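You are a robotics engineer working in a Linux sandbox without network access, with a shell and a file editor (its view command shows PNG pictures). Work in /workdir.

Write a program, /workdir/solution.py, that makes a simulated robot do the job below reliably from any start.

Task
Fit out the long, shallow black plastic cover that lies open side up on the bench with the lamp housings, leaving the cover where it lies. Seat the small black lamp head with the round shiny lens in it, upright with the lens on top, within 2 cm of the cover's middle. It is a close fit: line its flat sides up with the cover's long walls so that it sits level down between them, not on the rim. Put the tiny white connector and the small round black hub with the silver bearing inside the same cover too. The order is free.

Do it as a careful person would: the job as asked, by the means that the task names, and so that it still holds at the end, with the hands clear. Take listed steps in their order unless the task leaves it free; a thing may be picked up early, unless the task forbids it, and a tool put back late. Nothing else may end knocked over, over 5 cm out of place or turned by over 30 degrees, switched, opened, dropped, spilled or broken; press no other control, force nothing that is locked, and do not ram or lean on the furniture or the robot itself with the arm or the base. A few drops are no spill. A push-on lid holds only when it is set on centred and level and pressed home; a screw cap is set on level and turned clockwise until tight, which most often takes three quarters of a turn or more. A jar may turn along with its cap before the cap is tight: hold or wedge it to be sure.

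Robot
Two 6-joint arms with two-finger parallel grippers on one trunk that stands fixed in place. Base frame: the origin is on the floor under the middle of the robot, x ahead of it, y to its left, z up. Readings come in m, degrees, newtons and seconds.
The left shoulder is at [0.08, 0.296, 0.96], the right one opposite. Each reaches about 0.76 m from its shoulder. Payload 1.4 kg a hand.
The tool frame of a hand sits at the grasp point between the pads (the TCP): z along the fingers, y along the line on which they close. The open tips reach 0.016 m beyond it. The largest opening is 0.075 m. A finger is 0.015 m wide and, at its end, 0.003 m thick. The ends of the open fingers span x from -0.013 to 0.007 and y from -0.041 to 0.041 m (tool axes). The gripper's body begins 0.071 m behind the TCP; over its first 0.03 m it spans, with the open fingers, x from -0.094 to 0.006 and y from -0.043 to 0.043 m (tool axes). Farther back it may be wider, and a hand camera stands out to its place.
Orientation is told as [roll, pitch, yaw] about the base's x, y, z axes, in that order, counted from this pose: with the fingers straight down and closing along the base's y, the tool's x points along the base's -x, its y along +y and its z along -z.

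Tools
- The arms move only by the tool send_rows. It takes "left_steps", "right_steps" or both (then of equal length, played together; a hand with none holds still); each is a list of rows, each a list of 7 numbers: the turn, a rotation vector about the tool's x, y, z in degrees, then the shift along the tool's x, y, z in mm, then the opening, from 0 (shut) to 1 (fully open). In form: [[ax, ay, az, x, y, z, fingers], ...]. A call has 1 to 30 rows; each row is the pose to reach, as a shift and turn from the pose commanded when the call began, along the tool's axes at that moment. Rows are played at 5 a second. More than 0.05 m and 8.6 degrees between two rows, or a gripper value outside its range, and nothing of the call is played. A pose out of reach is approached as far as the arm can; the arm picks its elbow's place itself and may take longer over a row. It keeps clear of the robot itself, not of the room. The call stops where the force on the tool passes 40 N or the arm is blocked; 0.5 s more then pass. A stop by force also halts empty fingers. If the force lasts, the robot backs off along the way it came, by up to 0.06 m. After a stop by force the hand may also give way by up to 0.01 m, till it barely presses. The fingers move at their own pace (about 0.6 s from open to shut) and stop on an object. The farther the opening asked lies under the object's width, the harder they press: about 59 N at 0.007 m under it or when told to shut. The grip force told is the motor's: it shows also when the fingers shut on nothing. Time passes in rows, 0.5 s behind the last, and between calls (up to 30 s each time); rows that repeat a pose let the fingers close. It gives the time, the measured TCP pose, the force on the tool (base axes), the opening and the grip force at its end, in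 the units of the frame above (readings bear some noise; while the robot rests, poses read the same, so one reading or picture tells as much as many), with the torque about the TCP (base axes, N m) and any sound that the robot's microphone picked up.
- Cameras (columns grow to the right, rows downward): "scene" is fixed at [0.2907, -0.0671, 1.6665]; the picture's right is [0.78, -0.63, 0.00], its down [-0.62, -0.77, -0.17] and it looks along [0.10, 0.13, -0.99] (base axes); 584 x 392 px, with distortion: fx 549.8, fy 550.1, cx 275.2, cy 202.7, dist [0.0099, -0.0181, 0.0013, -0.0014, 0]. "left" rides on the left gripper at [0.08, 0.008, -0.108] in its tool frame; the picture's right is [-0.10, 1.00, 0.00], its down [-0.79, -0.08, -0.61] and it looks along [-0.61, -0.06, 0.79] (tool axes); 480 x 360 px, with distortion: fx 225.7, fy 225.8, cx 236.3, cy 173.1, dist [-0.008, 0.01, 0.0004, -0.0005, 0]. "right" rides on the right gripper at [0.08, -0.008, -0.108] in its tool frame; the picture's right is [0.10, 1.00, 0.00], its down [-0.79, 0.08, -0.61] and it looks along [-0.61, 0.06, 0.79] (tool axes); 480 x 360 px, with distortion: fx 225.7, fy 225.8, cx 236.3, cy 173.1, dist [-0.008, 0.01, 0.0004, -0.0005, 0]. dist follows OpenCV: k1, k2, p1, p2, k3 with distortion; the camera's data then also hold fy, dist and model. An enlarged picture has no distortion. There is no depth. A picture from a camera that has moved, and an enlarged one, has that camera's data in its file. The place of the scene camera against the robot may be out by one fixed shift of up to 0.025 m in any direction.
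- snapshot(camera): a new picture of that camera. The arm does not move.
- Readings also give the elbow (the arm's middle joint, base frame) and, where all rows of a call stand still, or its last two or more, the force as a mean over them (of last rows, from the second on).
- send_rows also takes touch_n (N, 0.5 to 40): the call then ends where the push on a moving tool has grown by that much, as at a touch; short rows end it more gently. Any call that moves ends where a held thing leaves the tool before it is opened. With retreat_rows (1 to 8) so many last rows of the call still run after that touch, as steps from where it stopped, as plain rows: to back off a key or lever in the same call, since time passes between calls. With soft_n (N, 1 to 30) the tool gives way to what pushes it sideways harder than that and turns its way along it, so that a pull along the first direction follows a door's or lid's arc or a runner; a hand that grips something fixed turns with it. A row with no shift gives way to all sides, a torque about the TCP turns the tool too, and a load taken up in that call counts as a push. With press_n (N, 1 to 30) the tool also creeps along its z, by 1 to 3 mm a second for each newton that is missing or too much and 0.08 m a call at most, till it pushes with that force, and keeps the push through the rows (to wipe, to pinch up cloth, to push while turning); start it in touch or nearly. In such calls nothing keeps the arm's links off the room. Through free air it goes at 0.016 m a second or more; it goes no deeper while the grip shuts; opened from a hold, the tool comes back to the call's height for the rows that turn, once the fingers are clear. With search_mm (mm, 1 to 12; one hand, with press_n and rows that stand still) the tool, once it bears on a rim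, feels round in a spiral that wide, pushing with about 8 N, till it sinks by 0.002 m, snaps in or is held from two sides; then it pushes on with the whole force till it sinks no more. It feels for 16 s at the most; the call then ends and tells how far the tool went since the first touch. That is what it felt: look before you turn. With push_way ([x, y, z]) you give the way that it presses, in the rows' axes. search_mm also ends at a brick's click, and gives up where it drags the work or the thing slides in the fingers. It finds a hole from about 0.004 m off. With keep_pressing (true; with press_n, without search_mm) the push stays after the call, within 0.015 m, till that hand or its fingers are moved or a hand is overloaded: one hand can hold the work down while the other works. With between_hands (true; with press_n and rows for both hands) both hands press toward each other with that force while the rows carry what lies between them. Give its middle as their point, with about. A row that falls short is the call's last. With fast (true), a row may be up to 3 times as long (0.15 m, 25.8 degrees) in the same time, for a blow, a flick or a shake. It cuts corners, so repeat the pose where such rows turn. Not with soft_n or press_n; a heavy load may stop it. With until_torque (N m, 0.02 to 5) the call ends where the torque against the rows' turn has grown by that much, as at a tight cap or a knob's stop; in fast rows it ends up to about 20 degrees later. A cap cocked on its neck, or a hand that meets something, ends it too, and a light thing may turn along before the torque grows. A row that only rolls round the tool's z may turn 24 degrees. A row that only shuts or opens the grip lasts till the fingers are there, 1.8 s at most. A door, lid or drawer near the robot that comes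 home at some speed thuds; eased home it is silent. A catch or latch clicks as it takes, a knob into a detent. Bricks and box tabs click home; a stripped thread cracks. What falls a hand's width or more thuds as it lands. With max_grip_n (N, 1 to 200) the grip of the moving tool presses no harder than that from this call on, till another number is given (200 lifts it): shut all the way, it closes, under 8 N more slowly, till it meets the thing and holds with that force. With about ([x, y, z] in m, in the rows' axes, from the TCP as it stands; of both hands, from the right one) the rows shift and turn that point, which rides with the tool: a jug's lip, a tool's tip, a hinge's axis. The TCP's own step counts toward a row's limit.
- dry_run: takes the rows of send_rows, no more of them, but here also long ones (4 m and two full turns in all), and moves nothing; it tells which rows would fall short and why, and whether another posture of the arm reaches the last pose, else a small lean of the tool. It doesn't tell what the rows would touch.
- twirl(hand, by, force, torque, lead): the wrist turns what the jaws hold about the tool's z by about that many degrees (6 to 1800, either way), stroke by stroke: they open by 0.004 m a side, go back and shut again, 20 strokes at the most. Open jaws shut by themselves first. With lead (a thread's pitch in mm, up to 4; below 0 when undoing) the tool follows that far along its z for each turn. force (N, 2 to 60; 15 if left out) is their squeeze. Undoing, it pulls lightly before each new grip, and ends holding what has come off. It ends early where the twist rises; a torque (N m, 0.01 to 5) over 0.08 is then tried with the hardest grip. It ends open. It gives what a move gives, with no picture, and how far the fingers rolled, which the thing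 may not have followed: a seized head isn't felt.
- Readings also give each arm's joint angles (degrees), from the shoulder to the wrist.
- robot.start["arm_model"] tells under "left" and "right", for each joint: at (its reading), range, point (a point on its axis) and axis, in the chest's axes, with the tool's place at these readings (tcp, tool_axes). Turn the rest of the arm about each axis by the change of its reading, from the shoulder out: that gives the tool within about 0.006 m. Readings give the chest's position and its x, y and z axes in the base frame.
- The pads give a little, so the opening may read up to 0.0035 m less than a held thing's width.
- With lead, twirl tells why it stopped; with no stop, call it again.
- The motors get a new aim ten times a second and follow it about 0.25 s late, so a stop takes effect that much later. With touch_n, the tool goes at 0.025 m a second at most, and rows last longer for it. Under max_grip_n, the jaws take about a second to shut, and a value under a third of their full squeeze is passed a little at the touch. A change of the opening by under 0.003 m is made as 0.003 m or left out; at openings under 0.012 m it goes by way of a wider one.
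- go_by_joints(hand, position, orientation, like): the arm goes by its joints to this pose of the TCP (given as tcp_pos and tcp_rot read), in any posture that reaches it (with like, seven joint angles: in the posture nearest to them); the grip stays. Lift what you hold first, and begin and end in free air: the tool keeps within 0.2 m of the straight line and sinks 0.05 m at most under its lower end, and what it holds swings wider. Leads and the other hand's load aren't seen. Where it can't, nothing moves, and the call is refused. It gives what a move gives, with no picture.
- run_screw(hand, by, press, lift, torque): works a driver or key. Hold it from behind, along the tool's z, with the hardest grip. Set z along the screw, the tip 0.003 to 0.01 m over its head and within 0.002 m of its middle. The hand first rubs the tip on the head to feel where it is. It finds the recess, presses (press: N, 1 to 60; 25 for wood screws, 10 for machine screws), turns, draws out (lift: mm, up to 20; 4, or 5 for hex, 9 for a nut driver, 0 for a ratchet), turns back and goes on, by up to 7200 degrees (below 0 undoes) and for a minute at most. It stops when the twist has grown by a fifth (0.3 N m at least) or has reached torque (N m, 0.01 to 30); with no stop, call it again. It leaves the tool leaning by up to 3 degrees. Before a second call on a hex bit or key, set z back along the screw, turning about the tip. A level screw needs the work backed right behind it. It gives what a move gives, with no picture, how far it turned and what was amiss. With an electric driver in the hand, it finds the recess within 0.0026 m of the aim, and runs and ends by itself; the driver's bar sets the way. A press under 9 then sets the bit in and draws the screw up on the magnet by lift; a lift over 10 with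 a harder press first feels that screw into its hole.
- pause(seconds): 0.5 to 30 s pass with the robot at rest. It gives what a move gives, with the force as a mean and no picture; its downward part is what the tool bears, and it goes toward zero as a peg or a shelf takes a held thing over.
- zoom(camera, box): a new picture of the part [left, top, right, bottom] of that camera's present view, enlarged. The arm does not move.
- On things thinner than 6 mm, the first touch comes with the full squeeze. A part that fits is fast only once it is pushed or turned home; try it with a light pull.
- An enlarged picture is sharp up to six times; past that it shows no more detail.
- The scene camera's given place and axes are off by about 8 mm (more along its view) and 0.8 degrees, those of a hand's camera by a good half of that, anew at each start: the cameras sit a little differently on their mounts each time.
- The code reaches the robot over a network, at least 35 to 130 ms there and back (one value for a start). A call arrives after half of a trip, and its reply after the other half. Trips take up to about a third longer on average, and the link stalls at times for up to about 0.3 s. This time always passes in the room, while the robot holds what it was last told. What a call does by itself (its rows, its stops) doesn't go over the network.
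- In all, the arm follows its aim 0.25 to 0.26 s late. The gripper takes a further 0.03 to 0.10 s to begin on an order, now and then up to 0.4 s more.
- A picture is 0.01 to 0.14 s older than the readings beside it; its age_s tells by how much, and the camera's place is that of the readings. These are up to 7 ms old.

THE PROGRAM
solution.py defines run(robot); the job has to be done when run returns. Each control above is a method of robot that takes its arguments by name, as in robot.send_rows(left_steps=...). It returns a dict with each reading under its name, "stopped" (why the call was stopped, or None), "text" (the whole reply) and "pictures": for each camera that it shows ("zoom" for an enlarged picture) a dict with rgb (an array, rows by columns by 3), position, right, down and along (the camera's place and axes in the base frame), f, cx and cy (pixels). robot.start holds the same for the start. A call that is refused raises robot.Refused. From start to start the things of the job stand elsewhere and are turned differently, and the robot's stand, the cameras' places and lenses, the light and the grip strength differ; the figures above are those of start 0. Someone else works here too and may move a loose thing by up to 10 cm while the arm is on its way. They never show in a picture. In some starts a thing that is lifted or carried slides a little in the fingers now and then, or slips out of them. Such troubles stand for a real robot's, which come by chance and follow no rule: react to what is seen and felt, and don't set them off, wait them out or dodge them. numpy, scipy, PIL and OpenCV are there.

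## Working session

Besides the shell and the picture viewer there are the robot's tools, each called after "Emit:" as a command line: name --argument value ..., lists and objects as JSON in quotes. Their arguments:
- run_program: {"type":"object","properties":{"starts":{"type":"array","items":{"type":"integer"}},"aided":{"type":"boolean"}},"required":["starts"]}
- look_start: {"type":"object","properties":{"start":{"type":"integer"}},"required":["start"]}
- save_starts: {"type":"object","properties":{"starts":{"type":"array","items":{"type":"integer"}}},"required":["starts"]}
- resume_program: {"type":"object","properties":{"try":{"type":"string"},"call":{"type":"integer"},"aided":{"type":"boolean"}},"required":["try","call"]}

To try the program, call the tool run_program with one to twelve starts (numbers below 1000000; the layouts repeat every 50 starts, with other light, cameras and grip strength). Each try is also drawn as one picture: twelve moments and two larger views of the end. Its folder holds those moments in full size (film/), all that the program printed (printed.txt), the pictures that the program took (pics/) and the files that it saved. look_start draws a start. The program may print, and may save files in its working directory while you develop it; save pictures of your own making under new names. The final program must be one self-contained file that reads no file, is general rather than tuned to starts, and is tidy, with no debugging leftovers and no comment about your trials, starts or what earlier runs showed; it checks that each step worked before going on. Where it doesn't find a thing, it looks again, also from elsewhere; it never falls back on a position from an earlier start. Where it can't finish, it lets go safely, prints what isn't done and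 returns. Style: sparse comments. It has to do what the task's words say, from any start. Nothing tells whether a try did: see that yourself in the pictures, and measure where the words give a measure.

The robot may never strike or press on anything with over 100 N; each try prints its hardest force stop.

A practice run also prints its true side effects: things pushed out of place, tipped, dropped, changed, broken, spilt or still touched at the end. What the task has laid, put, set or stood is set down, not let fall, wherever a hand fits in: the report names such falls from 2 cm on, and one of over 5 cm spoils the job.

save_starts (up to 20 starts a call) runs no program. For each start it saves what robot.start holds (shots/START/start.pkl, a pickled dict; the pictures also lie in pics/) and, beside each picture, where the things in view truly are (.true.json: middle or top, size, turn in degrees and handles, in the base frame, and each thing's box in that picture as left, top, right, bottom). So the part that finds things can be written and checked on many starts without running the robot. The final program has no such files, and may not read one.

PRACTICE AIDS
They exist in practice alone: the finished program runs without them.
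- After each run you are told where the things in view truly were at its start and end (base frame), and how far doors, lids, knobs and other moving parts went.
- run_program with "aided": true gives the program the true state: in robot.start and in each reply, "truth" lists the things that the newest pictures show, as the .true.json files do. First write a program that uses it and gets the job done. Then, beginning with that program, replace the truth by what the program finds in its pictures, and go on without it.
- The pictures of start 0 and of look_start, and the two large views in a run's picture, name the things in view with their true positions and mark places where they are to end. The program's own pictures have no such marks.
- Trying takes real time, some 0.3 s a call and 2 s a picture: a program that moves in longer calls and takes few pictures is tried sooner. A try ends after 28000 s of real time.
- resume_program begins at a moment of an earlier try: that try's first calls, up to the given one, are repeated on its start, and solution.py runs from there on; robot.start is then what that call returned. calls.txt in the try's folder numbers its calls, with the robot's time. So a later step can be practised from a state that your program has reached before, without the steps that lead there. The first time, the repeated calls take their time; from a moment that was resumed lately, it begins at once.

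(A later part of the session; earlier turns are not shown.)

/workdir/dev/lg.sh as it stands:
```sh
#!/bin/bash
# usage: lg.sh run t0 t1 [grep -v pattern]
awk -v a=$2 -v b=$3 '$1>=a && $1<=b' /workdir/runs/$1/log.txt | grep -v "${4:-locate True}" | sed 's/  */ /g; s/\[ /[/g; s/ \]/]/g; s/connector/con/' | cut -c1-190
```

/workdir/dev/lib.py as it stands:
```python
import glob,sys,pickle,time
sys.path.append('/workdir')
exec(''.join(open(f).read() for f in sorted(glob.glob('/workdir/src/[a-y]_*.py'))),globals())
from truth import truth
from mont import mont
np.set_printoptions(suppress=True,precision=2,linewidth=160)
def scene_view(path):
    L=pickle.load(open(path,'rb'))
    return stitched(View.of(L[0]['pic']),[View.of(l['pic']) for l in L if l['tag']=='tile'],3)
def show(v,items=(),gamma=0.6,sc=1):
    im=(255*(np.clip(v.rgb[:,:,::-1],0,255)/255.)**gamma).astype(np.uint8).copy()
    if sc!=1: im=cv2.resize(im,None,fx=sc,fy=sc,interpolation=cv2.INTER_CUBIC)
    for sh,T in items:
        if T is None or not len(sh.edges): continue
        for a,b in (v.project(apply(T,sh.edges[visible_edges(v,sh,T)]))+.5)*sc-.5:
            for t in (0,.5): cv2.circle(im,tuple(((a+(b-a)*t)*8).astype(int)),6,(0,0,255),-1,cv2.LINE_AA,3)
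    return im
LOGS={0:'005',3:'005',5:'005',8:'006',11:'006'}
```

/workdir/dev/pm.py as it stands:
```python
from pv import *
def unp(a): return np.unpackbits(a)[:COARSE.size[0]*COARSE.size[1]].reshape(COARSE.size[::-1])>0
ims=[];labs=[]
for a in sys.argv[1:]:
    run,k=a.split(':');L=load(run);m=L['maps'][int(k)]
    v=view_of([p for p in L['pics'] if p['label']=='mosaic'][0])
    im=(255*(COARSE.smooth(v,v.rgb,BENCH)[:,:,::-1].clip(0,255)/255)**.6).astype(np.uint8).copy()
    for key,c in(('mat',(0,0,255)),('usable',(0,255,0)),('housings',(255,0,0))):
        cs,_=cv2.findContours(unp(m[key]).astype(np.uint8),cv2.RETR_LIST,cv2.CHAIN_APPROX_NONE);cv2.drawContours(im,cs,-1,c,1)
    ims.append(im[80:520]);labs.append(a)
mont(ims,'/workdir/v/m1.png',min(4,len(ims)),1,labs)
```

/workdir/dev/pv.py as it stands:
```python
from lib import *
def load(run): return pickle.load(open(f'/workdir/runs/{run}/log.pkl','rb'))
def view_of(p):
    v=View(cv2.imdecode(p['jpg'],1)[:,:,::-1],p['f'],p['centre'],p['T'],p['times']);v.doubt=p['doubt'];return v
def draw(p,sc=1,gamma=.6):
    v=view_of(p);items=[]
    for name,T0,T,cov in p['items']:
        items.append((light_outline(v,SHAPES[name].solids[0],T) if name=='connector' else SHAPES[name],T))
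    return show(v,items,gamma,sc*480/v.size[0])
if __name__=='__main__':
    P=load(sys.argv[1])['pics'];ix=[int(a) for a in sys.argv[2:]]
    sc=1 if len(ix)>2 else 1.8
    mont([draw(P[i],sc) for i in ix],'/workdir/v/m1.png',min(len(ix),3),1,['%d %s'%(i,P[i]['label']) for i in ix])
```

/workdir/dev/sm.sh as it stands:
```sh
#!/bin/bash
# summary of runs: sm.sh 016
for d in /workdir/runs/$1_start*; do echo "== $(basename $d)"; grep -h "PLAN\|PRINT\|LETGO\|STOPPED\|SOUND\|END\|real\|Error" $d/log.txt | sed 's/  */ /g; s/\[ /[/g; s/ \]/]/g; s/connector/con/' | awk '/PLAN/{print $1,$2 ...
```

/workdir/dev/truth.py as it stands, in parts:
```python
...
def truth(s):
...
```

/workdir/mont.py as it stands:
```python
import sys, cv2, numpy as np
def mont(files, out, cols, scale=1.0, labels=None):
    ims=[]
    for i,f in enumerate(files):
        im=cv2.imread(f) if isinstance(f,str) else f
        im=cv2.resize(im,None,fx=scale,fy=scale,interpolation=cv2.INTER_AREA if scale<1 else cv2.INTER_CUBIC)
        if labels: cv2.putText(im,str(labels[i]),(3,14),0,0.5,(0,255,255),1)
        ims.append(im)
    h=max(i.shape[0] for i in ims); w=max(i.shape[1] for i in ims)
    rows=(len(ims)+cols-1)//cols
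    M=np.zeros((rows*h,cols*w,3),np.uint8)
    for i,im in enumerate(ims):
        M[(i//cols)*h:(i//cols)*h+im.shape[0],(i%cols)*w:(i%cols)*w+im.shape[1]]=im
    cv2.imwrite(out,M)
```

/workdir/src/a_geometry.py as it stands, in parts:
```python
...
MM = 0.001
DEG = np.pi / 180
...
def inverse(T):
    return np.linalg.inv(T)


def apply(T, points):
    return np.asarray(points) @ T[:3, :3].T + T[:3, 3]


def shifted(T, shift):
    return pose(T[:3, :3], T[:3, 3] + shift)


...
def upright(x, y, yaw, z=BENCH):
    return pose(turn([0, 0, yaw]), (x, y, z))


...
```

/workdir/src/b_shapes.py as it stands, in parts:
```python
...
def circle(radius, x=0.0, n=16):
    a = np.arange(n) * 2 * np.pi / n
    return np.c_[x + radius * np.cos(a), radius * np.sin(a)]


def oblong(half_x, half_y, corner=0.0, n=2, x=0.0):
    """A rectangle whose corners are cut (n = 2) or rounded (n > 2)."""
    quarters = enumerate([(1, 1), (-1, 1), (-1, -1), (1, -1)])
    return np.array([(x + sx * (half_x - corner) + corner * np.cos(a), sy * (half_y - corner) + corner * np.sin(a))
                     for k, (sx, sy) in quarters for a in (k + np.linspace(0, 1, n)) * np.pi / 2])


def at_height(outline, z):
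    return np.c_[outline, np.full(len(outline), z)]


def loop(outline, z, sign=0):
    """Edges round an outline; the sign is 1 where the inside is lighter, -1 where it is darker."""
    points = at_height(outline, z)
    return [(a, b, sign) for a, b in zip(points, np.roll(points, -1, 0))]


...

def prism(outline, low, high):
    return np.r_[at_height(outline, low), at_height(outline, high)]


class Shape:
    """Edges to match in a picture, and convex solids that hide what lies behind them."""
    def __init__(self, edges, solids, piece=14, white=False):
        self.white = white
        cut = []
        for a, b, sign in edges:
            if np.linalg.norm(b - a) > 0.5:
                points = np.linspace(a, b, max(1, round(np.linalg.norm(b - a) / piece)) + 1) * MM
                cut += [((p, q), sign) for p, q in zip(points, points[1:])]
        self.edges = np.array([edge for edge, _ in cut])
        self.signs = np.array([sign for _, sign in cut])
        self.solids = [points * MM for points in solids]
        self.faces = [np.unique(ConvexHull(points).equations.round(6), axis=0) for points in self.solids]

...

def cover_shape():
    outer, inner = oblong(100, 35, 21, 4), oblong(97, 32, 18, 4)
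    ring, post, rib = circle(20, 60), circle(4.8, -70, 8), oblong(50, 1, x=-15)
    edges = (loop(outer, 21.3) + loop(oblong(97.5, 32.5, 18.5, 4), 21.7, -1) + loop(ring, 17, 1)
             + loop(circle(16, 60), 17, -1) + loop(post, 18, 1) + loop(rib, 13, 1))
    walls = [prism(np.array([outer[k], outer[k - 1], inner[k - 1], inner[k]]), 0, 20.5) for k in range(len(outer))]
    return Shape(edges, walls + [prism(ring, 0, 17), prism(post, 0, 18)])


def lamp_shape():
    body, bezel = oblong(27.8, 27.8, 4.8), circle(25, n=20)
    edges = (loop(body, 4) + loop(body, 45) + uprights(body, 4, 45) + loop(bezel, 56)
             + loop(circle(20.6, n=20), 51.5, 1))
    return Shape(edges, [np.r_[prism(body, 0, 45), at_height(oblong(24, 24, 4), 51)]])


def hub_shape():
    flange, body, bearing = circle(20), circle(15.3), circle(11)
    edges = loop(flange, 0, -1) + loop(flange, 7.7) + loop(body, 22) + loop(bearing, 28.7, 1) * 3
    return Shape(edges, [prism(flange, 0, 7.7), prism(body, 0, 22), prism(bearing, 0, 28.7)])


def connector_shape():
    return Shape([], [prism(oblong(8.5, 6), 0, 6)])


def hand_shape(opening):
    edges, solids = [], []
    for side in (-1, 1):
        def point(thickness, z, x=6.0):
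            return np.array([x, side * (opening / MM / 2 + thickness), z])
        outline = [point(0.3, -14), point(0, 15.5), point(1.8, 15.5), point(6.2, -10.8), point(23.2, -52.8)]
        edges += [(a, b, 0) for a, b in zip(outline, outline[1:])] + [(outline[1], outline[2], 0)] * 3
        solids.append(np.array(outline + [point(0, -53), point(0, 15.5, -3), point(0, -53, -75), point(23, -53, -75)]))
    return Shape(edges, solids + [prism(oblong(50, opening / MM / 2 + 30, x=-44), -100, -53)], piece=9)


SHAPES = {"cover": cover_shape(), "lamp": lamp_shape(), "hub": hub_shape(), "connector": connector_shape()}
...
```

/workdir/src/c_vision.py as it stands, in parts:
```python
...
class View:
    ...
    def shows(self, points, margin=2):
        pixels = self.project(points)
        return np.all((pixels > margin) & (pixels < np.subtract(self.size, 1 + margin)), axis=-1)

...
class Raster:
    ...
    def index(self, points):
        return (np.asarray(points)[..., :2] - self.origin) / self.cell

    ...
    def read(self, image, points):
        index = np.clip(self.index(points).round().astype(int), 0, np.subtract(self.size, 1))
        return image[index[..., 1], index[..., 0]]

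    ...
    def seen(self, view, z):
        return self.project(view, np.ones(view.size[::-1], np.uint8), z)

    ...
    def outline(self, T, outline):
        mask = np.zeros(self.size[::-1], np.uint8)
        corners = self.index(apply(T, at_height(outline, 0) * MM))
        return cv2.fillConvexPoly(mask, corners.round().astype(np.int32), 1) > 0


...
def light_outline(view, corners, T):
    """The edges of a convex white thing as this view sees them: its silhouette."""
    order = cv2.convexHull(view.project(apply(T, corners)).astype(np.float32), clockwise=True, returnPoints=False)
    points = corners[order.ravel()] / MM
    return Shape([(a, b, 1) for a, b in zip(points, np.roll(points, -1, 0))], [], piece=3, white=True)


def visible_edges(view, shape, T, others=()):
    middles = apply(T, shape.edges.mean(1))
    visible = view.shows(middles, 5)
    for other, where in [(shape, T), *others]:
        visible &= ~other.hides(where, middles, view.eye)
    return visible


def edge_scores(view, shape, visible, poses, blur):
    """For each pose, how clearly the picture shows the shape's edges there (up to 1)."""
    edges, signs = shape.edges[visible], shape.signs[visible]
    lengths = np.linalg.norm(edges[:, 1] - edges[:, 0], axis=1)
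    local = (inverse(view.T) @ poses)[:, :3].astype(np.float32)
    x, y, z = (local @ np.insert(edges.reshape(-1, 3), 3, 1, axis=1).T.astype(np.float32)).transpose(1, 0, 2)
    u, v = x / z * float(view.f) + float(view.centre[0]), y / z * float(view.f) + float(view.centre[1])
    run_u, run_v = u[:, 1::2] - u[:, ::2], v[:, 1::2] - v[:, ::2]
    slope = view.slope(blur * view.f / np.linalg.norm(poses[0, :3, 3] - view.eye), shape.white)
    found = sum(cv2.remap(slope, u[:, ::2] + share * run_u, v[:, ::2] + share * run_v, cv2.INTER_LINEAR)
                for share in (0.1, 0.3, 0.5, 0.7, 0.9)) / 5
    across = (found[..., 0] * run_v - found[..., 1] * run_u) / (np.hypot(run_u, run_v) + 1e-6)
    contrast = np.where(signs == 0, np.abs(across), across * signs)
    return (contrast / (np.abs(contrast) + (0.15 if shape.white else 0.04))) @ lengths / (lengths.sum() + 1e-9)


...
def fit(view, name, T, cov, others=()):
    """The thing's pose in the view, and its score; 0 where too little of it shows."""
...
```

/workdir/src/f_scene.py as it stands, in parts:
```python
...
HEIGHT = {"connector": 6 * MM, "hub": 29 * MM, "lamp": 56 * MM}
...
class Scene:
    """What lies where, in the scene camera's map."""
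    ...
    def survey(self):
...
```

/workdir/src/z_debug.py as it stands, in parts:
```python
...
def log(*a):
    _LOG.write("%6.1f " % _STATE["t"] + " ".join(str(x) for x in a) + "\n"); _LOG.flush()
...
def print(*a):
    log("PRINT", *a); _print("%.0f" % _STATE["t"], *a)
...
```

```bash
cd /workdir; dev/lg.sh 016_start0 273 291 'locate' | cut -c1-150; cd dev; grep -h "fit #.* lamp" ../runs/016_start0/log.txt | awk '$1>273 && $1<291 {print $3}' | tr -d '#' | grep -v -- -1 | tr '\n' ' '; python pv.py 016_start0 $(grep -h "fit #.* lamp" ../runs/016_start0/log.txt | awk '$1>273 && $1<291 {print $3}' | tr -d '#' | grep -v -- -1 | head -6)
```

```text
 273.1 mosaic #69
 273.1 fit #-1 cover 0.75 [634.9 0.4 0.] r[0. 0. 133.3] moved [0.3 -0.2 0.] | true [616. 8.] yaw 133.0 tilt 0 z [0. 22.]
 273.1 fit #-1 lamp 0.66 [414.9 55.3 0.] r[0. 0. 81.1] moved [-0. -0.3 0.] | true [399. 64.] yaw -99.0 tilt 0 z [0. 56.]
 273.1 fit #-1 hub 0.65 [664.9 -37.9 18.5] r[13.9 -36.5 2.6] moved [1.9 4.2 1.1] | true [636. -35.] yaw 147.0 tilt 18 z [2. 38.] rel [-45.1 14.7 20.]
 273.1 fit #-1 con 0.21 [569.1 32.9 -0.1] r[-8.2 -34.5 136.9] moved [-2.1 -3.6 -1.6] | true [350. -53.] yaw -3.0 tilt 0 z [-750. -744.]
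 273.1 survey {'con': True, 'hub': True, 'lamp': False} rise 0.00739350175054676
 273.1 cover [634.9 0.4 0.] r[0. 0. 133.3] [0. 0. 0.] r[0. 0. -0.] | true [616. 8.] yaw 133.0 tilt 0 z [0. 22.]
 273.1 lamp [414.9 55.3 0.] r[0. 0. 81.1] [190.9 122.3 0.] r[0. 0. -52.2] | true [399. 64.] yaw -99.0 tilt 0 z [0. 56.]
 273.1 con [571.2 36.4 1.5] r[-8.5 -33.9 137.3] [69.9 21.6 1.5] r[-8.5 -33.9 4.] | true [350. -53.] yaw -3.0 tilt 0 z [-750. -744.]
 273.1 hub [664.9 -37.9 18.5] r[13.9 -36.5 2.6] [-48.4 4.5 18.5] r[13.9 -36.5 -130.8] | true [636. -35.] yaw 147.0 tilt 18 z [2. 38.] rel [-45.1 14.7 
 273.1 PLAN lamp left cost 1.9 [406.2 56.6 41.6] r[0. -45. -8.9] cover [5.8 0. 13.] height 0.038 via [0.5 0.]
 280.6 move #237 l [305.4 127.5 270.] r[-0. -25. -35.1] miss [-0.3 -0.8 1.2] [0. 0.3 -0.3] open 75.0 F [-2.1, 1.5, -2.6]
 282.2 jaws 0.075 0.075 0.0
 284.9 move #240 l [383.7 72.5 141.6] r[0. -45. -8.9] miss [-1.4 0.1 1.5] [0.2 0. -0.1] open 75.0 F [1.7, -1.3, 1.6]
 284.9 fit #70 lamp 0.77 [414.4 55.4 0.1] r[-0.1 0. 81.3] moved [-0.6 0.1 0.1] | true [399. 64.] yaw -99.0 tilt 0 z [0. 56.]
 287.7 move #243 l [405.6 56.8 86.6] r[0. -45. -8.7] miss [-1.8 0.9 0.] [0.2 0. 0.1] open 75.0 F [-2.2, 1.8, 0.0]
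 287.7 fit #71 lamp 0.73 [415.4 54.9 -0.1] r[-0. 0. 80.9] moved [0.5 -0.3 -0.1] | true [399. 64.] yaw -99.0 tilt 0 z [0. 56.]
 290.0 move #246 l [406.7 56.4 41.6] r[0. -45. -9.1] miss [-0.3 1.8 -0.6] [0.2 0.2 0.1] open 75.0 F [-0.5, -0.7, 0.7]
 290.0 fit #72 lamp 0.49 [417.1 54.5 -1.] r[0.3 -0.1 80.7] moved [2.2 -0.7 -1.] | true [399. 64.] yaw -99.0 tilt 0 z [0. 56.]
 290.0 fit #73 lamp 0.49 [416.8 54.7 -1.] r[0.2 -0.1 81.1] moved [1.8 -0.6 -1.] | true [399. 64.] yaw -99.0 tilt 0 z [0. 56.]
 290.0 PRINT the lamp is not where it was
70 71 72 73 
```

View /workdir/v/m1.png

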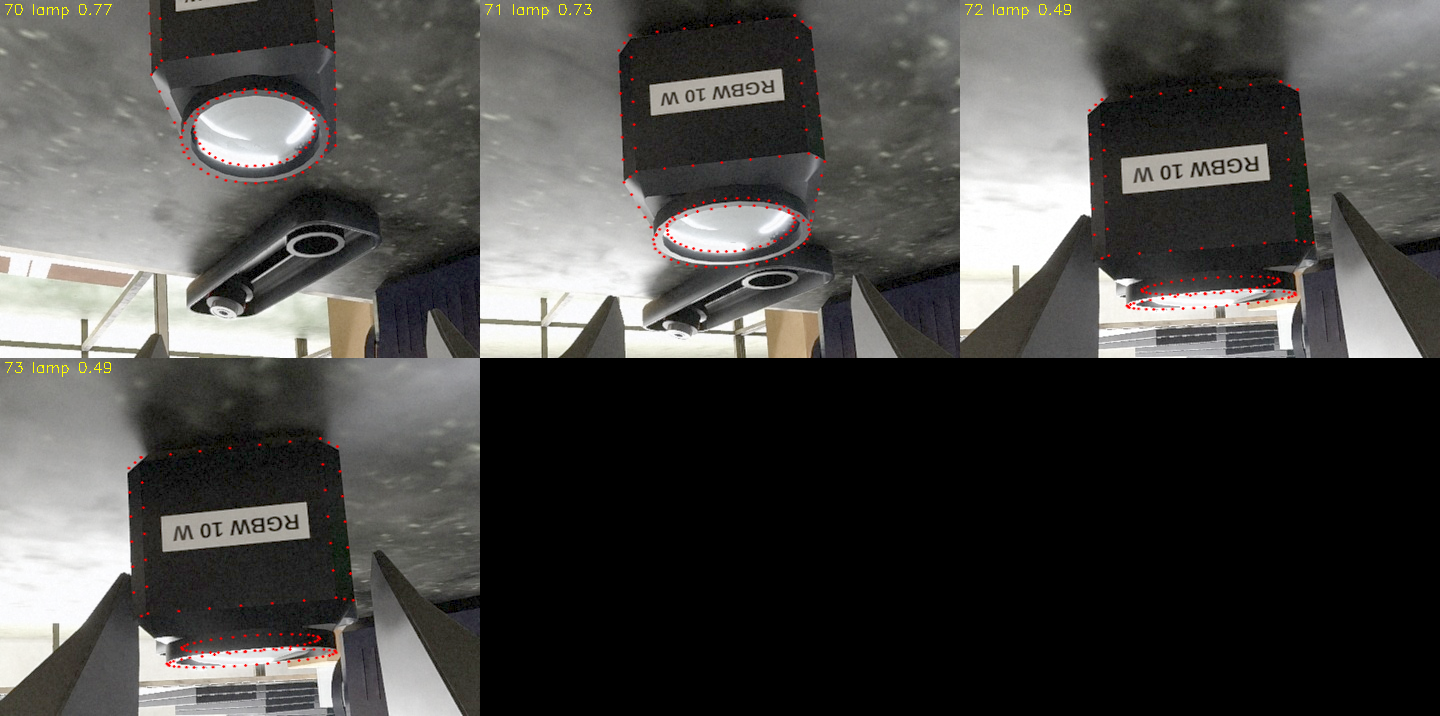

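```bash
cd /workdir/dev; cat > t12.py <<'E'
from pv import *
from multiprocessing import Pool
import os
cv2.setNumThreads(1)
def one(a):
    run,k,p=a
    name,T0,T,cov=p['items'][0];v=view_of(p)
    oth=[(Shape([],[s/MM for s in so]),W) for so,W in p.get('others',[])]
    T2,sc=fit(v,name,T0,cov,oth)
    off=fit(v,name,shifted(T0,np.r_[v.T[:2,0]*0.022,0]),cov,oth)[1]
    e=v.eye-apply(T0,(0,0,HEIGHT.get(name,.02)));el=np.degrees(np.arctan2(e[2],np.hypot(*e[:2])))
    ray=-e/np.linalg.norm(e)
    d0,d1=(T[:3,3]-T0[:3,3])*1e3,(T2[:3,3]-T0[:3,3])*1e3
    return run,k,name,el,np.linalg.norm(e),float(p['label'].split()[1]),sc,off,np.linalg.norm(d0),np.linalg.norm(d1),d0@ray,d1@ray,np.sqrt(cov[3,3])*1e3,np.sqrt(cov[5,5])*1e3
def jobs(pat,names,step):
    for f in sorted(glob.glob(f'/workdir/runs/{pat}_start*/log.pkl')):
        run=f.split('/')[-2];P=load(run)['pics']
        J=[(run,k,p) for k,p in enumerate(P) if p['items'] and p['items'][0][0] in names and p['items'][0][3][3,3]>(.6e-3)**2]
        yield from J[::step]
if __name__=='__main__':
    names=sys.argv[2].split(',')
    with Pool(os.cpu_count()) as pool: R=pool.map(one,list(jobs(sys.argv[1],names,int(sys.argv[3]))))
    pickle.dump(R,open('t12.pkl','wb'))
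    for n in names:
      for lo,hi in((-20,15),(15,30),(30,50),(50,91)):
        A=np.array([r[3:] for r in R if r[2]==n and lo<=r[3]<hi])
        if len(A): q=lambda c,qs=(10,50):np.percentile(c,qs); print(n,lo,len(A),'old',q(A[:,2]),'new',q(A[:,3]),'off',q(A[:,4],(50,90)),'|d| old',q(A[:,5],(50,90)),'new',q(A[:,6],(50,90)),'depth',q(A[:,7],50).round(1),q(A[:,8],50).round(1))
E
nproc; time python t12.py 016 lamp,hub,cover 2
```

```text
2
lamp -20 52 old [0.49 0.58] new [0.49 0.58] off [0.39 0.47] |d| old [1.21 2.89] new [1.23 3.27] depth -0.3 -0.3
lamp 15 119 old [0.67 0.71] new [0.66 0.72] off [0.39 0.45] |d| old [0.93 2.4 ] new [0.95 2.49] depth 0.5 0.5
lamp 30 27 old [0.71 0.77] new [0.7  0.77] off [0.36 0.64] |d| old [1.47 2.12] new [1.48 2.41] depth -0.4 -0.5
lamp 50 4 old [0.8 0.8] new [0.8 0.8] off [0.34 0.34] |d| old [1.58 2.83] new [1.61 3.  ] depth 0.5 0.4
hub -20 81 old [0.4  0.49] new [0.4  0.49] off [0.38 0.51] |d| old [2.17 6.07] new [1.88 5.29] depth -0.1 0.1
hub 15 66 old [0.57 0.77] new [0.57 0.76] off [0.39 0.54] |d| old [0.94 3.64] new [0.96 3.17] depth -0.4 -0.4
hub 30 32 old [0.64 0.78] new [0.64 0.78] off [0.35 0.71] |d| old [1.82 4.61] new [1.79 4.58] depth -0.2 -0.4
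hub 50 1 old [0.83 0.83] new [0.83 0.83] off [0.82 0.82] |d| old [0.49 0.49] new [0.49 0.49] depth -0.1 -0.1
cover -20 5 old [0.53 0.82] new [0.53 0.82] off [0.53 0.54] |d| old [1.14 2.05] new [1.   1.72] depth 0.8 0.8
cover 15 70 old [0.61 0.73] new [0.61 0.73] off [0.21 0.48] |d| old [0.89 1.56] new [0.9  1.56] depth 0.4 0.4
cover 30 52 old [0.49 0.67] new [0.49 0.67] off [0.18 0.44] |d| old [0.86 1.7 ] new [0.83 1.63] depth 0.4 0.4
real	0m49.256s
user	1m32.136s
sys	0m2.583s
```

```bash
cd /workdir; python - <<'E'
p='src/b_shapes.py';s=open(p).read()
old=s[s.index('def loop('):s.index('def prism(')]
new='''# An edge's sign is 1 where its inside is lighter, -1 where it is darker. It counts only
# while the cosine between its normal and the way to the camera is in the range `seen`.
Edge = namedtuple("Edge", "start end sign normal seen", defaults=(0, (0, 0, 1), (-1, 1)))


def loop(outline, z, sign=0, seen=(-1, 1)):
    points = at_height(outline, z)
    return [Edge(a, b, sign, seen=seen) for a, b in zip(points, np.roll(points, -1, 0))]


def uprights(outline, low, high, seen=(-1, 1)):
    normals = at_height(outline / np.linalg.norm(outline, axis=1, keepdims=True), 0)
    return [Edge(a, b, 0, n, seen) for a, b, n in zip(at_height(outline, low), at_height(outline, high), normals)]


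def contours(radius, low, high):
    """The sides of an upright cylinder, from wherever it is seen."""
    return uprights(circle(radius, n=24), low, high, (-0.14, 0.14))


'''
s=s.replace(old,new)
old=s[s.index('        cut = []'):s.index('        self.solids =')]
new='''        cut = []
        for edge in edges:
            length = np.linalg.norm(edge.end - edge.start)
            if length > 0.5:
                points = np.linspace(edge.start, edge.end, max(1, round(length / piece)) + 1) * MM
                cut += [((p, q), *edge[2:]) for p, q in zip(points, points[1:])]
        self.edges, self.signs, self.normals, self.seen = (np.array([part[k] for part in cut]) for k in range(4))
'''
s=s.replace(old,new)
old=s[s.index('def lamp_shape'):s.index('def connector_shape')]
new='''def lamp_shape():
    body, bezel = oblong(27.8, 27.8, 4.8), circle(25, n=20)
    edges = (loop(body, 4.5) + loop(body, 45) + uprights(body, 4.5, 45, (-1, 0.6)) + loop(bezel, 56)
             + contours(25, 50, 56) + loop(circle(20.6, n=20), 51.5, 1, FROM_ABOVE))
    return Shape(edges, [np.r_[prism(body, 0, 45), at_height(oblong(24, 24, 4), 51)]])


def hub_shape():
    flange, body, bearing = circle(20), circle(15.3), circle(11)
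    edges = (loop(flange, 0, -1) + loop(flange, 7.5) + loop(body, 22) + loop(bearing, 28.7, 1, FROM_ABOVE) * 2
             + loop(bearing, 28.7) + (contours(20, 0, 7.5) + contours(15.3, 7.5, 22) + contours(11, 22, 28.7)) * 2)
    return Shape(edges, [prism(flange, 0, 7.5), prism(body, 0, 22), prism(bearing, 0, 28.7)])


'''
s=s.replace(old,new)
s=s.replace('''def cover_shape''','''FROM_ABOVE = (0.25, 1)


def cover_shape''')
s=s.replace("edges += [(a, b, 0) for a, b in zip(outline, outline[1:])] + [(outline[1], outline[2], 0)] * 3","edges += [Edge(a, b) for a, b in zip(outline, outline[1:])] + [Edge(outline[1], outline[2])] * 3")
open(p,'w').write(s)
p='src/c_vision.py';s=open(p).read()
s=s.replace("Shape([(a, b, 1) for a, b in","Shape([Edge(a, b, 1) for a, b in")
s=s.replace('''    visible = view.shows(middles, 5)
''','''    rays = (view.eye - middles) / np.linalg.norm(view.eye - middles, axis=1, keepdims=True)
    facing = np.sum(rays @ T[:3, :3] * shape.normals, axis=1)
    visible = view.shows(middles, 5) & (shape.seen[:, 0] <= facing) & (facing <= shape.seen[:, 1])
''')
s=s.replace('''    lengths = np.linalg.norm(edges[:, 1] - edges[:, 0], axis=1)
''','')
s=s.replace('''    across = (found[..., 0] * run_v - found[..., 1] * run_u) / (np.hypot(run_u, run_v) + 1e-6)
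''','''    lengths = np.hypot(run_u, run_v) + 1e-6
    across = (found[..., 0] * run_v - found[..., 1] * run_u) / lengths
''')
s=s.replace("@ lengths / (lengths.sum() + 1e-9)","@ lengths[0] / (lengths[0].sum() + 1e-9)")
open(p,'w').write(s)
E
cd dev; python t12.py 016 lamp,hub,cover 2
```

```text
lamp -20 52 old [0.49 0.58] new [0.63 0.73] off [0.45 0.54] |d| old [1.21 2.89] new [1.19 3.58] depth -0.3 -0.0
lamp 15 119 old [0.67 0.71] new [0.68 0.73] off [0.39 0.45] |d| old [0.93 2.4 ] new [0.83 2.5 ] depth 0.5 0.4
lamp 30 27 old [0.71 0.77] new [0.7  0.77] off [0.36 0.65] |d| old [1.47 2.12] new [1.28 2.81] depth -0.4 -0.4
lamp 50 4 old [0.8 0.8] new [0.8  0.81] off [0.34 0.34] |d| old [1.58 2.83] new [1.76 3.01] depth 0.5 0.4
hub -20 81 old [0.4  0.49] new [0.61 0.76] off [0.48 0.58] |d| old [2.17 6.07] new [1.95 3.86] depth -0.1 0.6
hub 15 66 old [0.57 0.77] new [0.62 0.76] off [0.4  0.53] |d| old [0.94 3.64] new [0.82 2.41] depth -0.4 -0.0
hub 30 32 old [0.64 0.78] new [0.62 0.79] off [0.34 0.57] |d| old [1.82 4.61] new [1.68 2.71] depth -0.2 -0.2
hub 50 1 old [0.83 0.83] new [0.82 0.82] off [0.82 0.82] |d| old [0.49 0.49] new [0.85 0.85] depth -0.1 -0.6
cover -20 5 old [0.53 0.82] new [0.58 0.82] off [0.58 0.59] |d| old [1.14 2.05] new [0.96 1.57] depth 0.8 0.9
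cover 15 70 old [0.61 0.73] new [0.62 0.71] off [0.18 0.47] |d| old [0.89 1.56] new [0.9  1.36] depth 0.4 0.4
cover 30 52 old [0.49 0.67] new [0.52 0.7 ] off [0.16 0.48] |d| old [0.86 1.7 ] new [0.89 1.68] depth 0.4 0.4
```

```bash
cd /workdir/dev; cat > t13.py <<'E'
from pv import *
R=pickle.load(open('t12.pkl','rb'));name=sys.argv[1];key=sys.argv[2]
R=[r for r in R if r[2]==name]
R.sort(key=(lambda r:r[6]) if key=='s' else (lambda r:-r[9]))
ims=[];labs=[];seen={}
for r in R:
    if seen.get(r[0],0)>=3 or len(ims)>=8: continue
    seen[r[0]]=seen.get(r[0],0)+1
    p=load(r[0])['pics'][r[1]];n,T0,T,cov=p['items'][0];v=view_of(p)
    T2,sc=fit(v,n,T0,cov,[(Shape([],[s/MM for s in so]),W) for so,W in p.get('others',[])])
    ims.append(show(v,[(SHAPES[n],T2)],.6,400/v.size[0]));labs.append('%s:%d s%.2f d%.1f'%(r[0][9:],r[1],sc,r[9]))
mont(ims,'/workdir/v/m1.png',4,1,labs)
E
python t13.py hub s; cat > t14.py <<'E'
from pv import *
M=pickle.load(open(sys.argv[1] if len(sys.argv)>1 else 'mosaics.pkl','rb'))
_fit=fit
def fit(*a):
    r=_fit(*a);S.append(r[1]);return r
_find=Scene.find
def find(s,v,n,*a):
    global S;S=[0];_find(s,v,n,*a);out.append('%s %.2f'%(n[:3],max(S))+('' if n in s.things else ' MISSING'))
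Scene.find=find
for k,p in sorted(M.items()):
    sc=Scene(None);mosaic=lambda *a:view_of(p);out=[];S=[];sc.survey()
    tr={t:truth(k)[t] for t in sc.things} if 0 else None
    print(k,*out,'rise %.1f'%(sc.camera_rise*1e3))
E
python t14.py; cat truth.py | head -20
```

```text
import json
def truth(s):
    T={};hs=[]
    for c in ['scene','left','right']:
        for t in json.load(open(f'/workdir/shots/{s%50}/pics/000_{c}.true.json'))['things']:
            if 'housing' in t['name']:
                if t['centre'] not in [h['centre'] for h in hs]: hs.append(t)
            else: T[{'black yoke cover':'cover','lamp head':'lamp','red-dot spindle hub':'hub','dropped connector':'connector','insulating tape':'tape'}.get(t['name'],t['name'])]=t
    T['housings']=hs
    return TTraceback (most recent call last):
  File "/workdir/dev/t14.py", line 11, in <module>
    sc=Scene(None);mosaic=lambda *a:view_of(p);out=[];S=[];sc.survey()
                                                           ~~~~~~~~~^^
  File "<string>", line 1016, in survey
  File "<string>", line 414, in mosaic
  File "<string>", line 370, in snapshot
AttributeError: 'NoneType' object has no attribute 'snapshot'
```

View /workdir/v/m1.png

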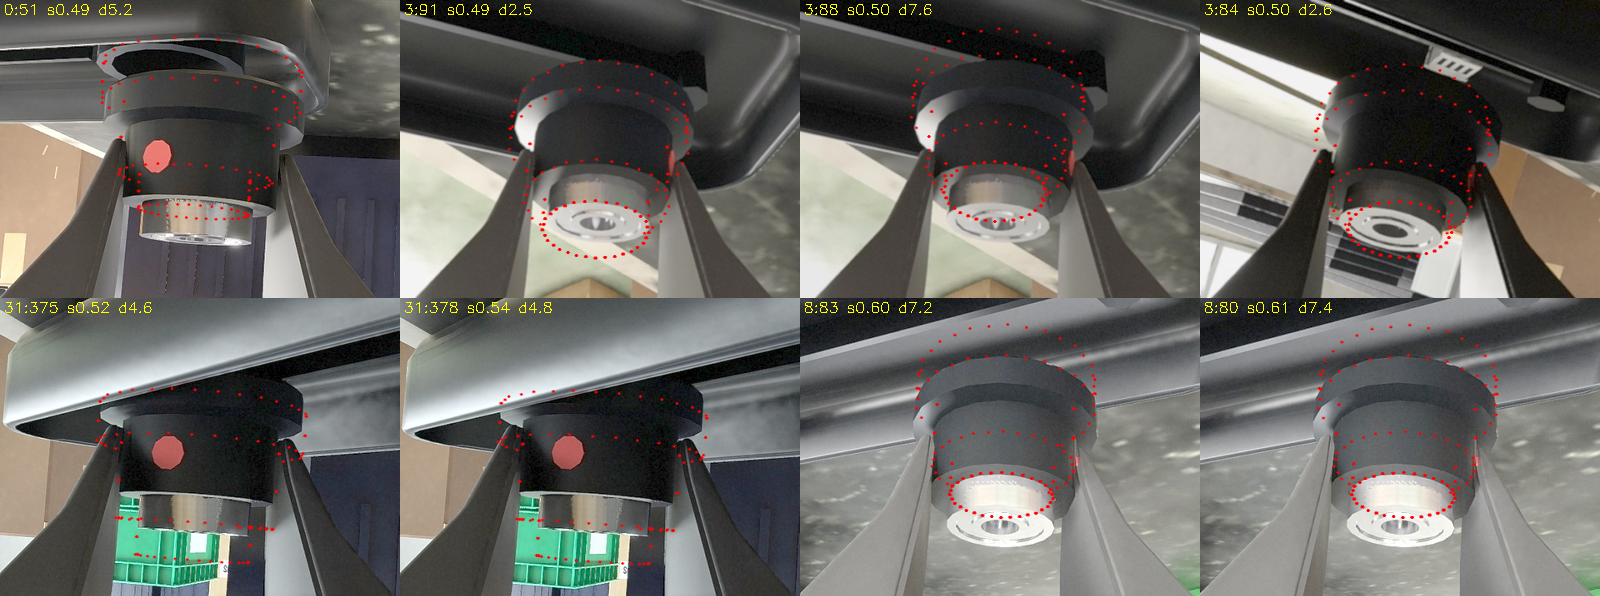

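```bash
cd /workdir/dev; cat > t14.py <<'E'
from pv import *
import lib
M=pickle.load(open(sys.argv[1] if len(sys.argv)>1 else 'mosaics.pkl','rb'))
_fit=fit
def fit(*a):
    r=_fit(*a);S.append(r[1]);return r
lib.fit=fit
_find=Scene.find
def find(s,v,n,*a):
    global S;S=[0];_find(s,v,n,*a);out.append('%s %.2f'%(n[:3],max(S))+('' if n in s.things else ' MISSING'))
Scene.find=find
for k,p in sorted(M.items()):
    sc=Scene(None);lib.mosaic=lambda *a:view_of(p);out=[];S=[];sc.survey()
    tr=truth(k);d={n:(T[:2,3]-tr[n]['centre'][:2])*1e3 for n,T in sc.things.items() if n in tr};m=np.median(list(d.values()),0)
    print(k,*out,'rise %.1f'%(sc.camera_rise*1e3),'dev',np.array([np.linalg.norm(x-m) for x in d.values()]).round(0))
E
python t14.py; dev=1; grep -h "fit #.* lamp\|grip" ../runs/016_start0/log.txt | awk '$1>460 && $1<485' | sed 's/  */ /g; s/r\[[^]]*\]//g' | cut -c1-150 | head -24
```

```text
0 cov 0.75 lam 0.70 hub 0.68 con 0.69 rise 5.2 dev [2. 1. 1. 1.]
1 cov 0.80 lam 0.69 hub 0.65 con 0.77 rise 22.6 dev [1. 1. 2. 3.]
2 cov 0.79 lam 0.74 hub 0.71 con 0.71 rise 31.1 dev [1. 1. 2. 2.]
3 cov 0.78 lam 0.71 hub 0.51 con 0.57 rise 10.5 dev [1. 1. 1. 0.]
4 cov 0.82 lam 0.57 hub 0.53 con 0.72 rise 6.0 dev [1. 0. 1. 1.]
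8 cov 0.80 lam 0.74 hub 0.66 con 0.70 rise 28.2 dev [1. 1. 1. 0.]
10 cov 0.80 lam 0.68 hub 0.75 con 0.66 rise 30.6 dev [0. 0. 2. 2.]
11 cov 0.76 lam 0.68 hub 0.57 con 0.63 rise 27.0 dev [0. 2. 2. 1.]
13 cov 0.77 lam 0.77 hub 0.73 con 0.72 rise 24.7 dev [2. 0. 2. 0.]
16 cov 0.74 lam 0.60 hub 0.61 con 0.37 MISSING rise 28.7 dev [4. 3. 0.]
18 cov 0.83 lam 0.77 hub 0.71 con 0.72 rise 10.9 dev [0. 0. 1. 1.]
29 cov 0.74 lam 0.72 hub 0.66 con 0.73 rise 11.0 dev [1. 1. 1. 0.]
31 cov 0.80 lam 0.64 hub 0.54 con 0.71 rise 18.8 dev [3. 2. 2. 3.]
39 cov 0.75 lam 0.63 hub 0.63 con 0.60 rise 25.0 dev [1. 1. 1. 2.]
 460.1 fit #107 lamp 0.49 [417. 55.8 -0.6]  moved [ 1.3 -0.5 -0.6] | true [400. 64.] yaw -104.0 tilt 0 z [ 0. 56.]
 460.1 fit #108 lamp 0.51 [417.4 55.7 -0.7]  moved [ 1.7 -0.6 -0.7] | true [400. 64.] yaw -104.0 tilt 0 z [ 0. 56.]
 463.4 fit #109 lamp 0.49 [417.6 55.6 -0.7]  moved [ 0. -0.1 0. ] | true [400. 64.] yaw -104.0 tilt 0 z [ 0. 56.]
 463.4 fit #110 lamp 0.49 [417.6 55.5 -0.7]  moved [ 0. -0.1 0. ] | true [400. 64.] yaw -104.0 tilt 0 z [ 0. 56.]
 463.4 grip [23. 0. 34.8] in cover [189.3 120.2 -0.7] 
 465.4 fit #111 lamp 0.53 [413.4 59. 32.9]  moved [ 0.1 -0.1 -0. ] | true [396. 67.] yaw -104.0 tilt 1 z [33. 90.]
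 465.4 fit #112 lamp 0.62 [412.2 59.2 38.8]  moved [-1.2 0.1 5.8] | true [396. 67.] yaw -104.0 tilt 1 z [33. 90.]
 465.4 grip [23. 0. 34.8] in cover [194.7 120.9 33. ] 
 467.9 fit #113 lamp 0.51 [467.4 44. 37.1]  moved [ 0. -0. -0.] | true [450. 52.] yaw -113.0 tilt 1 z [37. 94.]
 467.9 fit #114 lamp 0.67 [465. 44.9 40.5]  moved [-2.4 0.9 3.4] | true [450. 52.] yaw -113.0 tilt 1 z [37. 94.]
 467.9 grip [22.5 -0.1 30.6] in cover [148.9 93. 40.5] 
 470.4 fit #115 lamp 0.62 [522.1 33.6 35.9]  moved [ 0.6 -0. 0.1] | true [506. 40.] yaw -120.0 tilt 1 z [32. 89.]
 470.4 fit #116 lamp 0.66 [521.1 34. 35.8]  moved [-0.4 0.4 -0. ] | true [506. 40.] yaw -120.0 tilt 1 z [32. 89.]
 470.4 grip [22.5 -0.1 30.6] in cover [101.9 59.7 35.8] 
 472.9 fit #117 lamp 0.62 [575.6 22.1 35.8]  moved [-0.1 0.4 -0. ] | true [560. 28.] yaw -128.0 tilt 1 z [32. 89.] rel [52.8 27.3 60. ]
 472.9 fit #118 lamp 0.65 [575.4 22.1 35.5]  moved [-0.3 0.4 -0.3] | true [560. 28.] yaw -128.0 tilt 1 z [32. 89.] rel [52.8 27.3 60. ]
 472.9 grip [22.5 -0.1 30.6] in cover [56.1 28.4 35.8] 
 475.4 fit #119 lamp 0.65 [630.3 8.1 36.1]  moved [ 0.1 -0.1 0.1] | true [614. 14.] yaw -136.0 tilt 1 z [32. 89.] rel [ 5.8 -2.6 60. ]
 475.4 fit #120 lamp 0.65 [630.4 8. 36.1]  moved [ 0.2 -0.2 0.1] | true [614. 14.] yaw -136.0 tilt 1 z [32. 89.] rel [ 5.8 -2.6 60. ]
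 475.4 grip [22.5 -0.1 30.6] in cover [ 8.9 -2. 36. ] 
 475.4 fit #122 lamp 0.61 [630.8 8.9 37.5]  moved [0.2 0.4 0.4] | true [614. 14.] yaw -136.0 tilt 1 z [32. 89.] rel [ 5.8 -2.6 60. ]
 475.4 fit #123 lamp 0.65 [630.2 9.4 37.2]  moved [-0.5 0.9 0.2] | true [614. 14.] yaw -136.0 tilt 1 z [32. 89.] rel [ 5.8 -2.6 60. ]
 475.4 grip [22.5 -0.1 30.6] in cover [ 9.2 -2.9 37. ] 
 477.7 fit #125 lamp 0.63 [631.1 4.2 38.4]  moved [-0. -0.4 0. ] | true [614. 10.] yaw -137.0 tilt 1 z [33. 90.] rel [ 2.8 0.1 62. ]
```

```bash
cd /workdir/dev; cat t3.py; ./sm.sh 016 | sed -n '/016_start13/,/016_start2$/p' | cut -c1-140
```

```text
from lib import *
class Rb: pass
def fake(s):
    TR=truth(s);r=Rb();r.start=pickle.load(open(f'../shots/{s}/start.pkl','rb'))
    sc=Scene(r);w=View.of(r.start['pictures']['scene']);v=stitched(w,[],3)
    b=Bench(v);sc.bench=b
    for n in('cover','lamp','hub','connector'): sc.things[n]=upright(*TR[n]['centre'][:2],TR[n]['yaw']*DEG)
    b.coloured=COARSE.outline(upright(*TR['tape']['centre'][:2],0),circle(35)) if 'tape' in TR else b.coloured&False
    for h in TR['housings']: sc.housings.blue|=COARSE.outline(upright(*h['centre'][:2],h['yaw']*DEG),oblong(h['size'][0]*500,h['size'][1]*500))
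    b.usable=b.mat
    return sc,[Arm(r,'left'),Arm(r,'right')]
if __name__=='__main__':
  for s in [int(a) for a in sys.argv[1:]] or range(40):
    sc,arms=fake(s);o='%2d'%s;t0=time.time();rel=set()
    for k in range(6):
        todo=[n for n in PARTS if not sc.is_done(n)]
        if not todo: break
        p=next_plan(sc,arms,todo,rel)
        if p is None: o+=' | NONE '+str(todo);break
        if not p.onto: rel.add(p.name)
        G=sc.things[p.name]@p.hold
        sc.things[p.name]=sc.things['cover']@p.spot if p.onto else p.spot
        E=sc.things[p.name]@p.hold
        if p.onto and p.name=='connector': sc.things[p.name][2,3]=BENCH+FLOOR
        o+=' | %s %s %.1f L%d s%.1f/%.1f %s%s'%(p.name[:3],p.arm.hand[0],p.cost,round(-angles_of(G)[1]/DEG),p.arm.strain(G),p.arm.strain(E),np.round(p.spot[:3,3]*1000).astype(int) if p.onto else 'RELAY',' HIGH' if p.height>OVER_RIM else '')
    print(o,'t%.0f'%(time.time()-t0),flush=True)
== 016_start13
57.4 PLAN con right 2.2 r[-0. -35. 47.2] None [490. -61.6 749.2] 0.038
 104.8 LETGO con [32.7 -136.6 1.9] r[0.1 14.9 -143.3]  yaw -91.0 tilt 0 z [0. 6.]
114.3 PLAN con right 6.5 r[0. -15. 87.8] cover [59.3 0.5 17.8] 0.038
 167.1 LETGO con [57.5 2.2 19.6] r[-0.4 -9.5 141.7]  yaw -166.0 tilt 0 z [17. 23.] rel [58. 2.1 20.]
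175.7 PLAN con right 8.0 r[0.2 -22.9 14.2] cover [59.3 0.5 17.8] 0.038
 229.9 LETGO con [60. 0.7 17.4] r[-0. -10.1 141.8]  yaw -166.0 tilt 0 z [17. 23.] rel [59.4 2. 20.]
238.6 PLAN con right 8.4 r[0.4 -23.6 14.5] cover [-50.9 19.1 15.8] 0.038
 293.0 LETGO con [-50.5 20. 14.3] r[0.1 -35.4 131.4]  yaw -166.0 tilt 0 z [4. 10.] rel [-49.3 16. 7.]
302.8 PLAN lamp right 1.9 r[0. -40. -12.9] cover [8. 0. 13.] 0.038
 326.7 STOPPED stopped in row 4 (right hand): the held thing left the tool; the commanded pose is now the measured one
 326.7 PRINT the lamp is not in the hand
335.9 PLAN lamp right 1.9 r[-0. -40. -12.9] cover [8. 0. 13.] 0.038
 385.0 LETGO lamp [8.2 -4.6 14.1] r[-0.6 -1.4 -89.2]  yaw -37.0 tilt 4 z [11. 71.] rel [9.2 -5.6 41.]
394.4 NO PLAN          
 394.4 PRINT not done: hub
 394.4 END con  yaw -165.0 tilt 0 z [4. 10.] rel [-49.8 16.3 7.]
 394.4 END hub  yaw -113.0 tilt 0 z [0. 22.]
 394.4 END lamp  yaw -37.0 tilt 4 z [11. 71.] rel [9.2 -5.6 41.]
 394.4 real 521.00967669487 calls 400
== 016_start2
```

```bash
cd /workdir/dev; python - <<'E'
from lib import *
for s in range(40):
    T=truth(s);c=T['cover'];o='%2d cov %s y%4d'%(s,(np.array(c['centre'][:2])*1e3).astype(int),c['yaw'])
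    for n in('lamp','hub','connector'):
        p=np.array(T[n]['centre'][:2]) if n in T else np.zeros(2)
        g=min([np.linalg.norm(np.maximum(abs(apply(inverse(upright(*h['centre'][:2],h['yaw']*DEG)),[*p,0])[:2])-np.array(h['size'][:2])/2,0)) for h in T['housings']] or [9])
        o+=' %s %s h%3d'%(n[:3],(p*1e3).astype(int),g*1e3)
    print(o)
print(T['housings'])
E
python pm.py 016_start13:0 016_start13:4 016_start2:0 016_start31:0
```

```text
 0 cov [616   8] y 133 lam [399  64] h269 hub [489 156] h145 con [316  40] h353
 1 cov [567 -79] y  22 lam [377  -9] h277 hub [506 194] h 81 con [ 451 -153] h290
 2 cov [ 522 -102] y  82 lam [484  62] h149 hub [506 175] h 80 con [326  40] h296
 3 cov [ 518 -105] y-105 lam [354  21] h281 hub [468 168] h118 con [ 366 -102] h334
 4 cov [ 511 -134] y-145 lam [455   7] h202 hub [553 220] h 50 con [425 -47] h256
 5 cov [582 -84] y  62 lam [439  12] h9000 hub [586 175] h9000 con [364 -18] h9000
 6 cov [471 -38] y-133 lam [376  21] h311 hub [610 105] h 67 con [411  70] h256
 7 cov [542 -32] y  65 lam [321  52] h295 hub [401 197] h185 con [ 413 -125] h306
 8 cov [527 -82] y  25 lam [344  -9] h305 hub [446 105] h159 con [400 -48] h277
 9 cov [534 -79] y -93 lam [390  23] h249 hub [455 158] h133 con [332  59] h282
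10 cov [535 -64] y  98 lam [451  75] h170 hub [479 168] h108 con [338 -70] h342
11 cov [513 -84] y 136 lam [431  83] h408 hub [503  56] h401 con [347 -90] h599
12 cov [454 -74] y -55 lam [505 209] h324 hub [525  90] h430 con [361 126] h469
13 cov [ 620 -115] y-128 lam [367 -11] h9000 hub [569 218] h9000 con [552  23] h9000
14 cov [552  10] y 137 lam [403  24] h238 hub [450 149] h140 con [380 -79] h311
15 cov [520 -91] y  50 lam [537  65] h9000 hub [671   9] h9000 con [476 -39] h9000
16 cov [588 -45] y-105 lam [464 103] h193 hub [561 147] h 88 con [393 -58] h337
17 cov [ 481 -110] y-132 lam [393  41] h463 hub [474 128] h347 con [377 -77] h574
18 cov [ 515 -115] y  14 lam [309  52] h9000 hub [419  87] h9000 con [358 -53] h9000
19 cov [561 -60] y  89 lam [301   8] h9000 hub [468 209] h9000 con [ 429 -148] h9000
20 cov [600 -77] y  45 lam [385  48] h241 hub [466  93] h148 con [515  -8] h158
21 cov [568 -49] y 111 lam [337  21] h296 hub [434 228] h158 con [ 444 -161] h300
22 cov [467  -5] y  47 lam [363 119] h260 hub [536 305] h 72 con [456  88] h196
23 cov [541   8] y  59 lam [308 101] h316 hub [506 296] h 90 con [410  15] h273
24 cov [ 369 -132] y -74 lam [491   1] h144 hub [584 133] h131 con [375 101] h281
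25 cov [563 -81] y-147 lam [367  20] h271 hub [461 160] h127 con [404 -22] h261
26 cov [ 525 -139] y  50 lam [375  32] h258 hub [424 127] h171 con [343 -26] h315
27 cov [498 -61] y  23 lam [458  69] h107 hub [366 173] h149 con [364 -25] h236
28 cov [511 -88] y  48 lam [325   6] h314 hub [487  82] h136 con [391 -60] h291
29 cov [583 -16] y-139 lam [510  46] h195 hub [512 160] h145 con [482 -17] h251
30 cov [506 -62] y-158 lam [431  75] h462 hub [496 257] h275 con [380 -18] h568
31 cov [637  -9] y 173 lam [468 -61] h9000 hub [553 143] h9000 con [426 -20] h9000
32 cov [658 -50] y  13 lam [518  89] h166 hub [561 208] h 98 con [489 -72] h274
33 cov [511 -99] y -22 lam [394  67] h223 hub [467 149] h123 con [316  50] h300
34 cov [ 465 -113] y -45 lam [330  90] h318 hub [454 150] h180 con [378  15] h312
35 cov [565 -97] y-147 lam [314  68] h295 hub [526 113] h 87 con [394 -64] h291
36 cov [431 -48] y-130 lam [313  25] h302 hub [484 266] h 81 con [265  93] h311
37 cov [597  51] y 155 lam [460 -18] h247 hub [405 282] h183 con [264  98] h357
38 cov [500  29] y  46 lam [331  20] h302 hub [460 111] h144 con [409  47] h221
39 cov [512  21] y 110 lam [387 -31] h280 hub [525 237] h 82 con [328 -61] h346
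[{'name': 'black lamp housing', 'centre': [0.678, 0.131, 0.845], 'size': [0.105, 0.182, 0.19], 'yaw': 31.0, 'tilt': 0, 'foot_top_z': [0.75, 0.94], 'box': [403, 409, 427, 411]}, {'name': 'black lamp housing', 'centre': [0.595, 0.529, 0.845], 'size': [0.105, 0.182, 0.19], 'yaw': 55.0, 'tilt': 0, 'foot_top_z': [0.75, 0.94]}]
```

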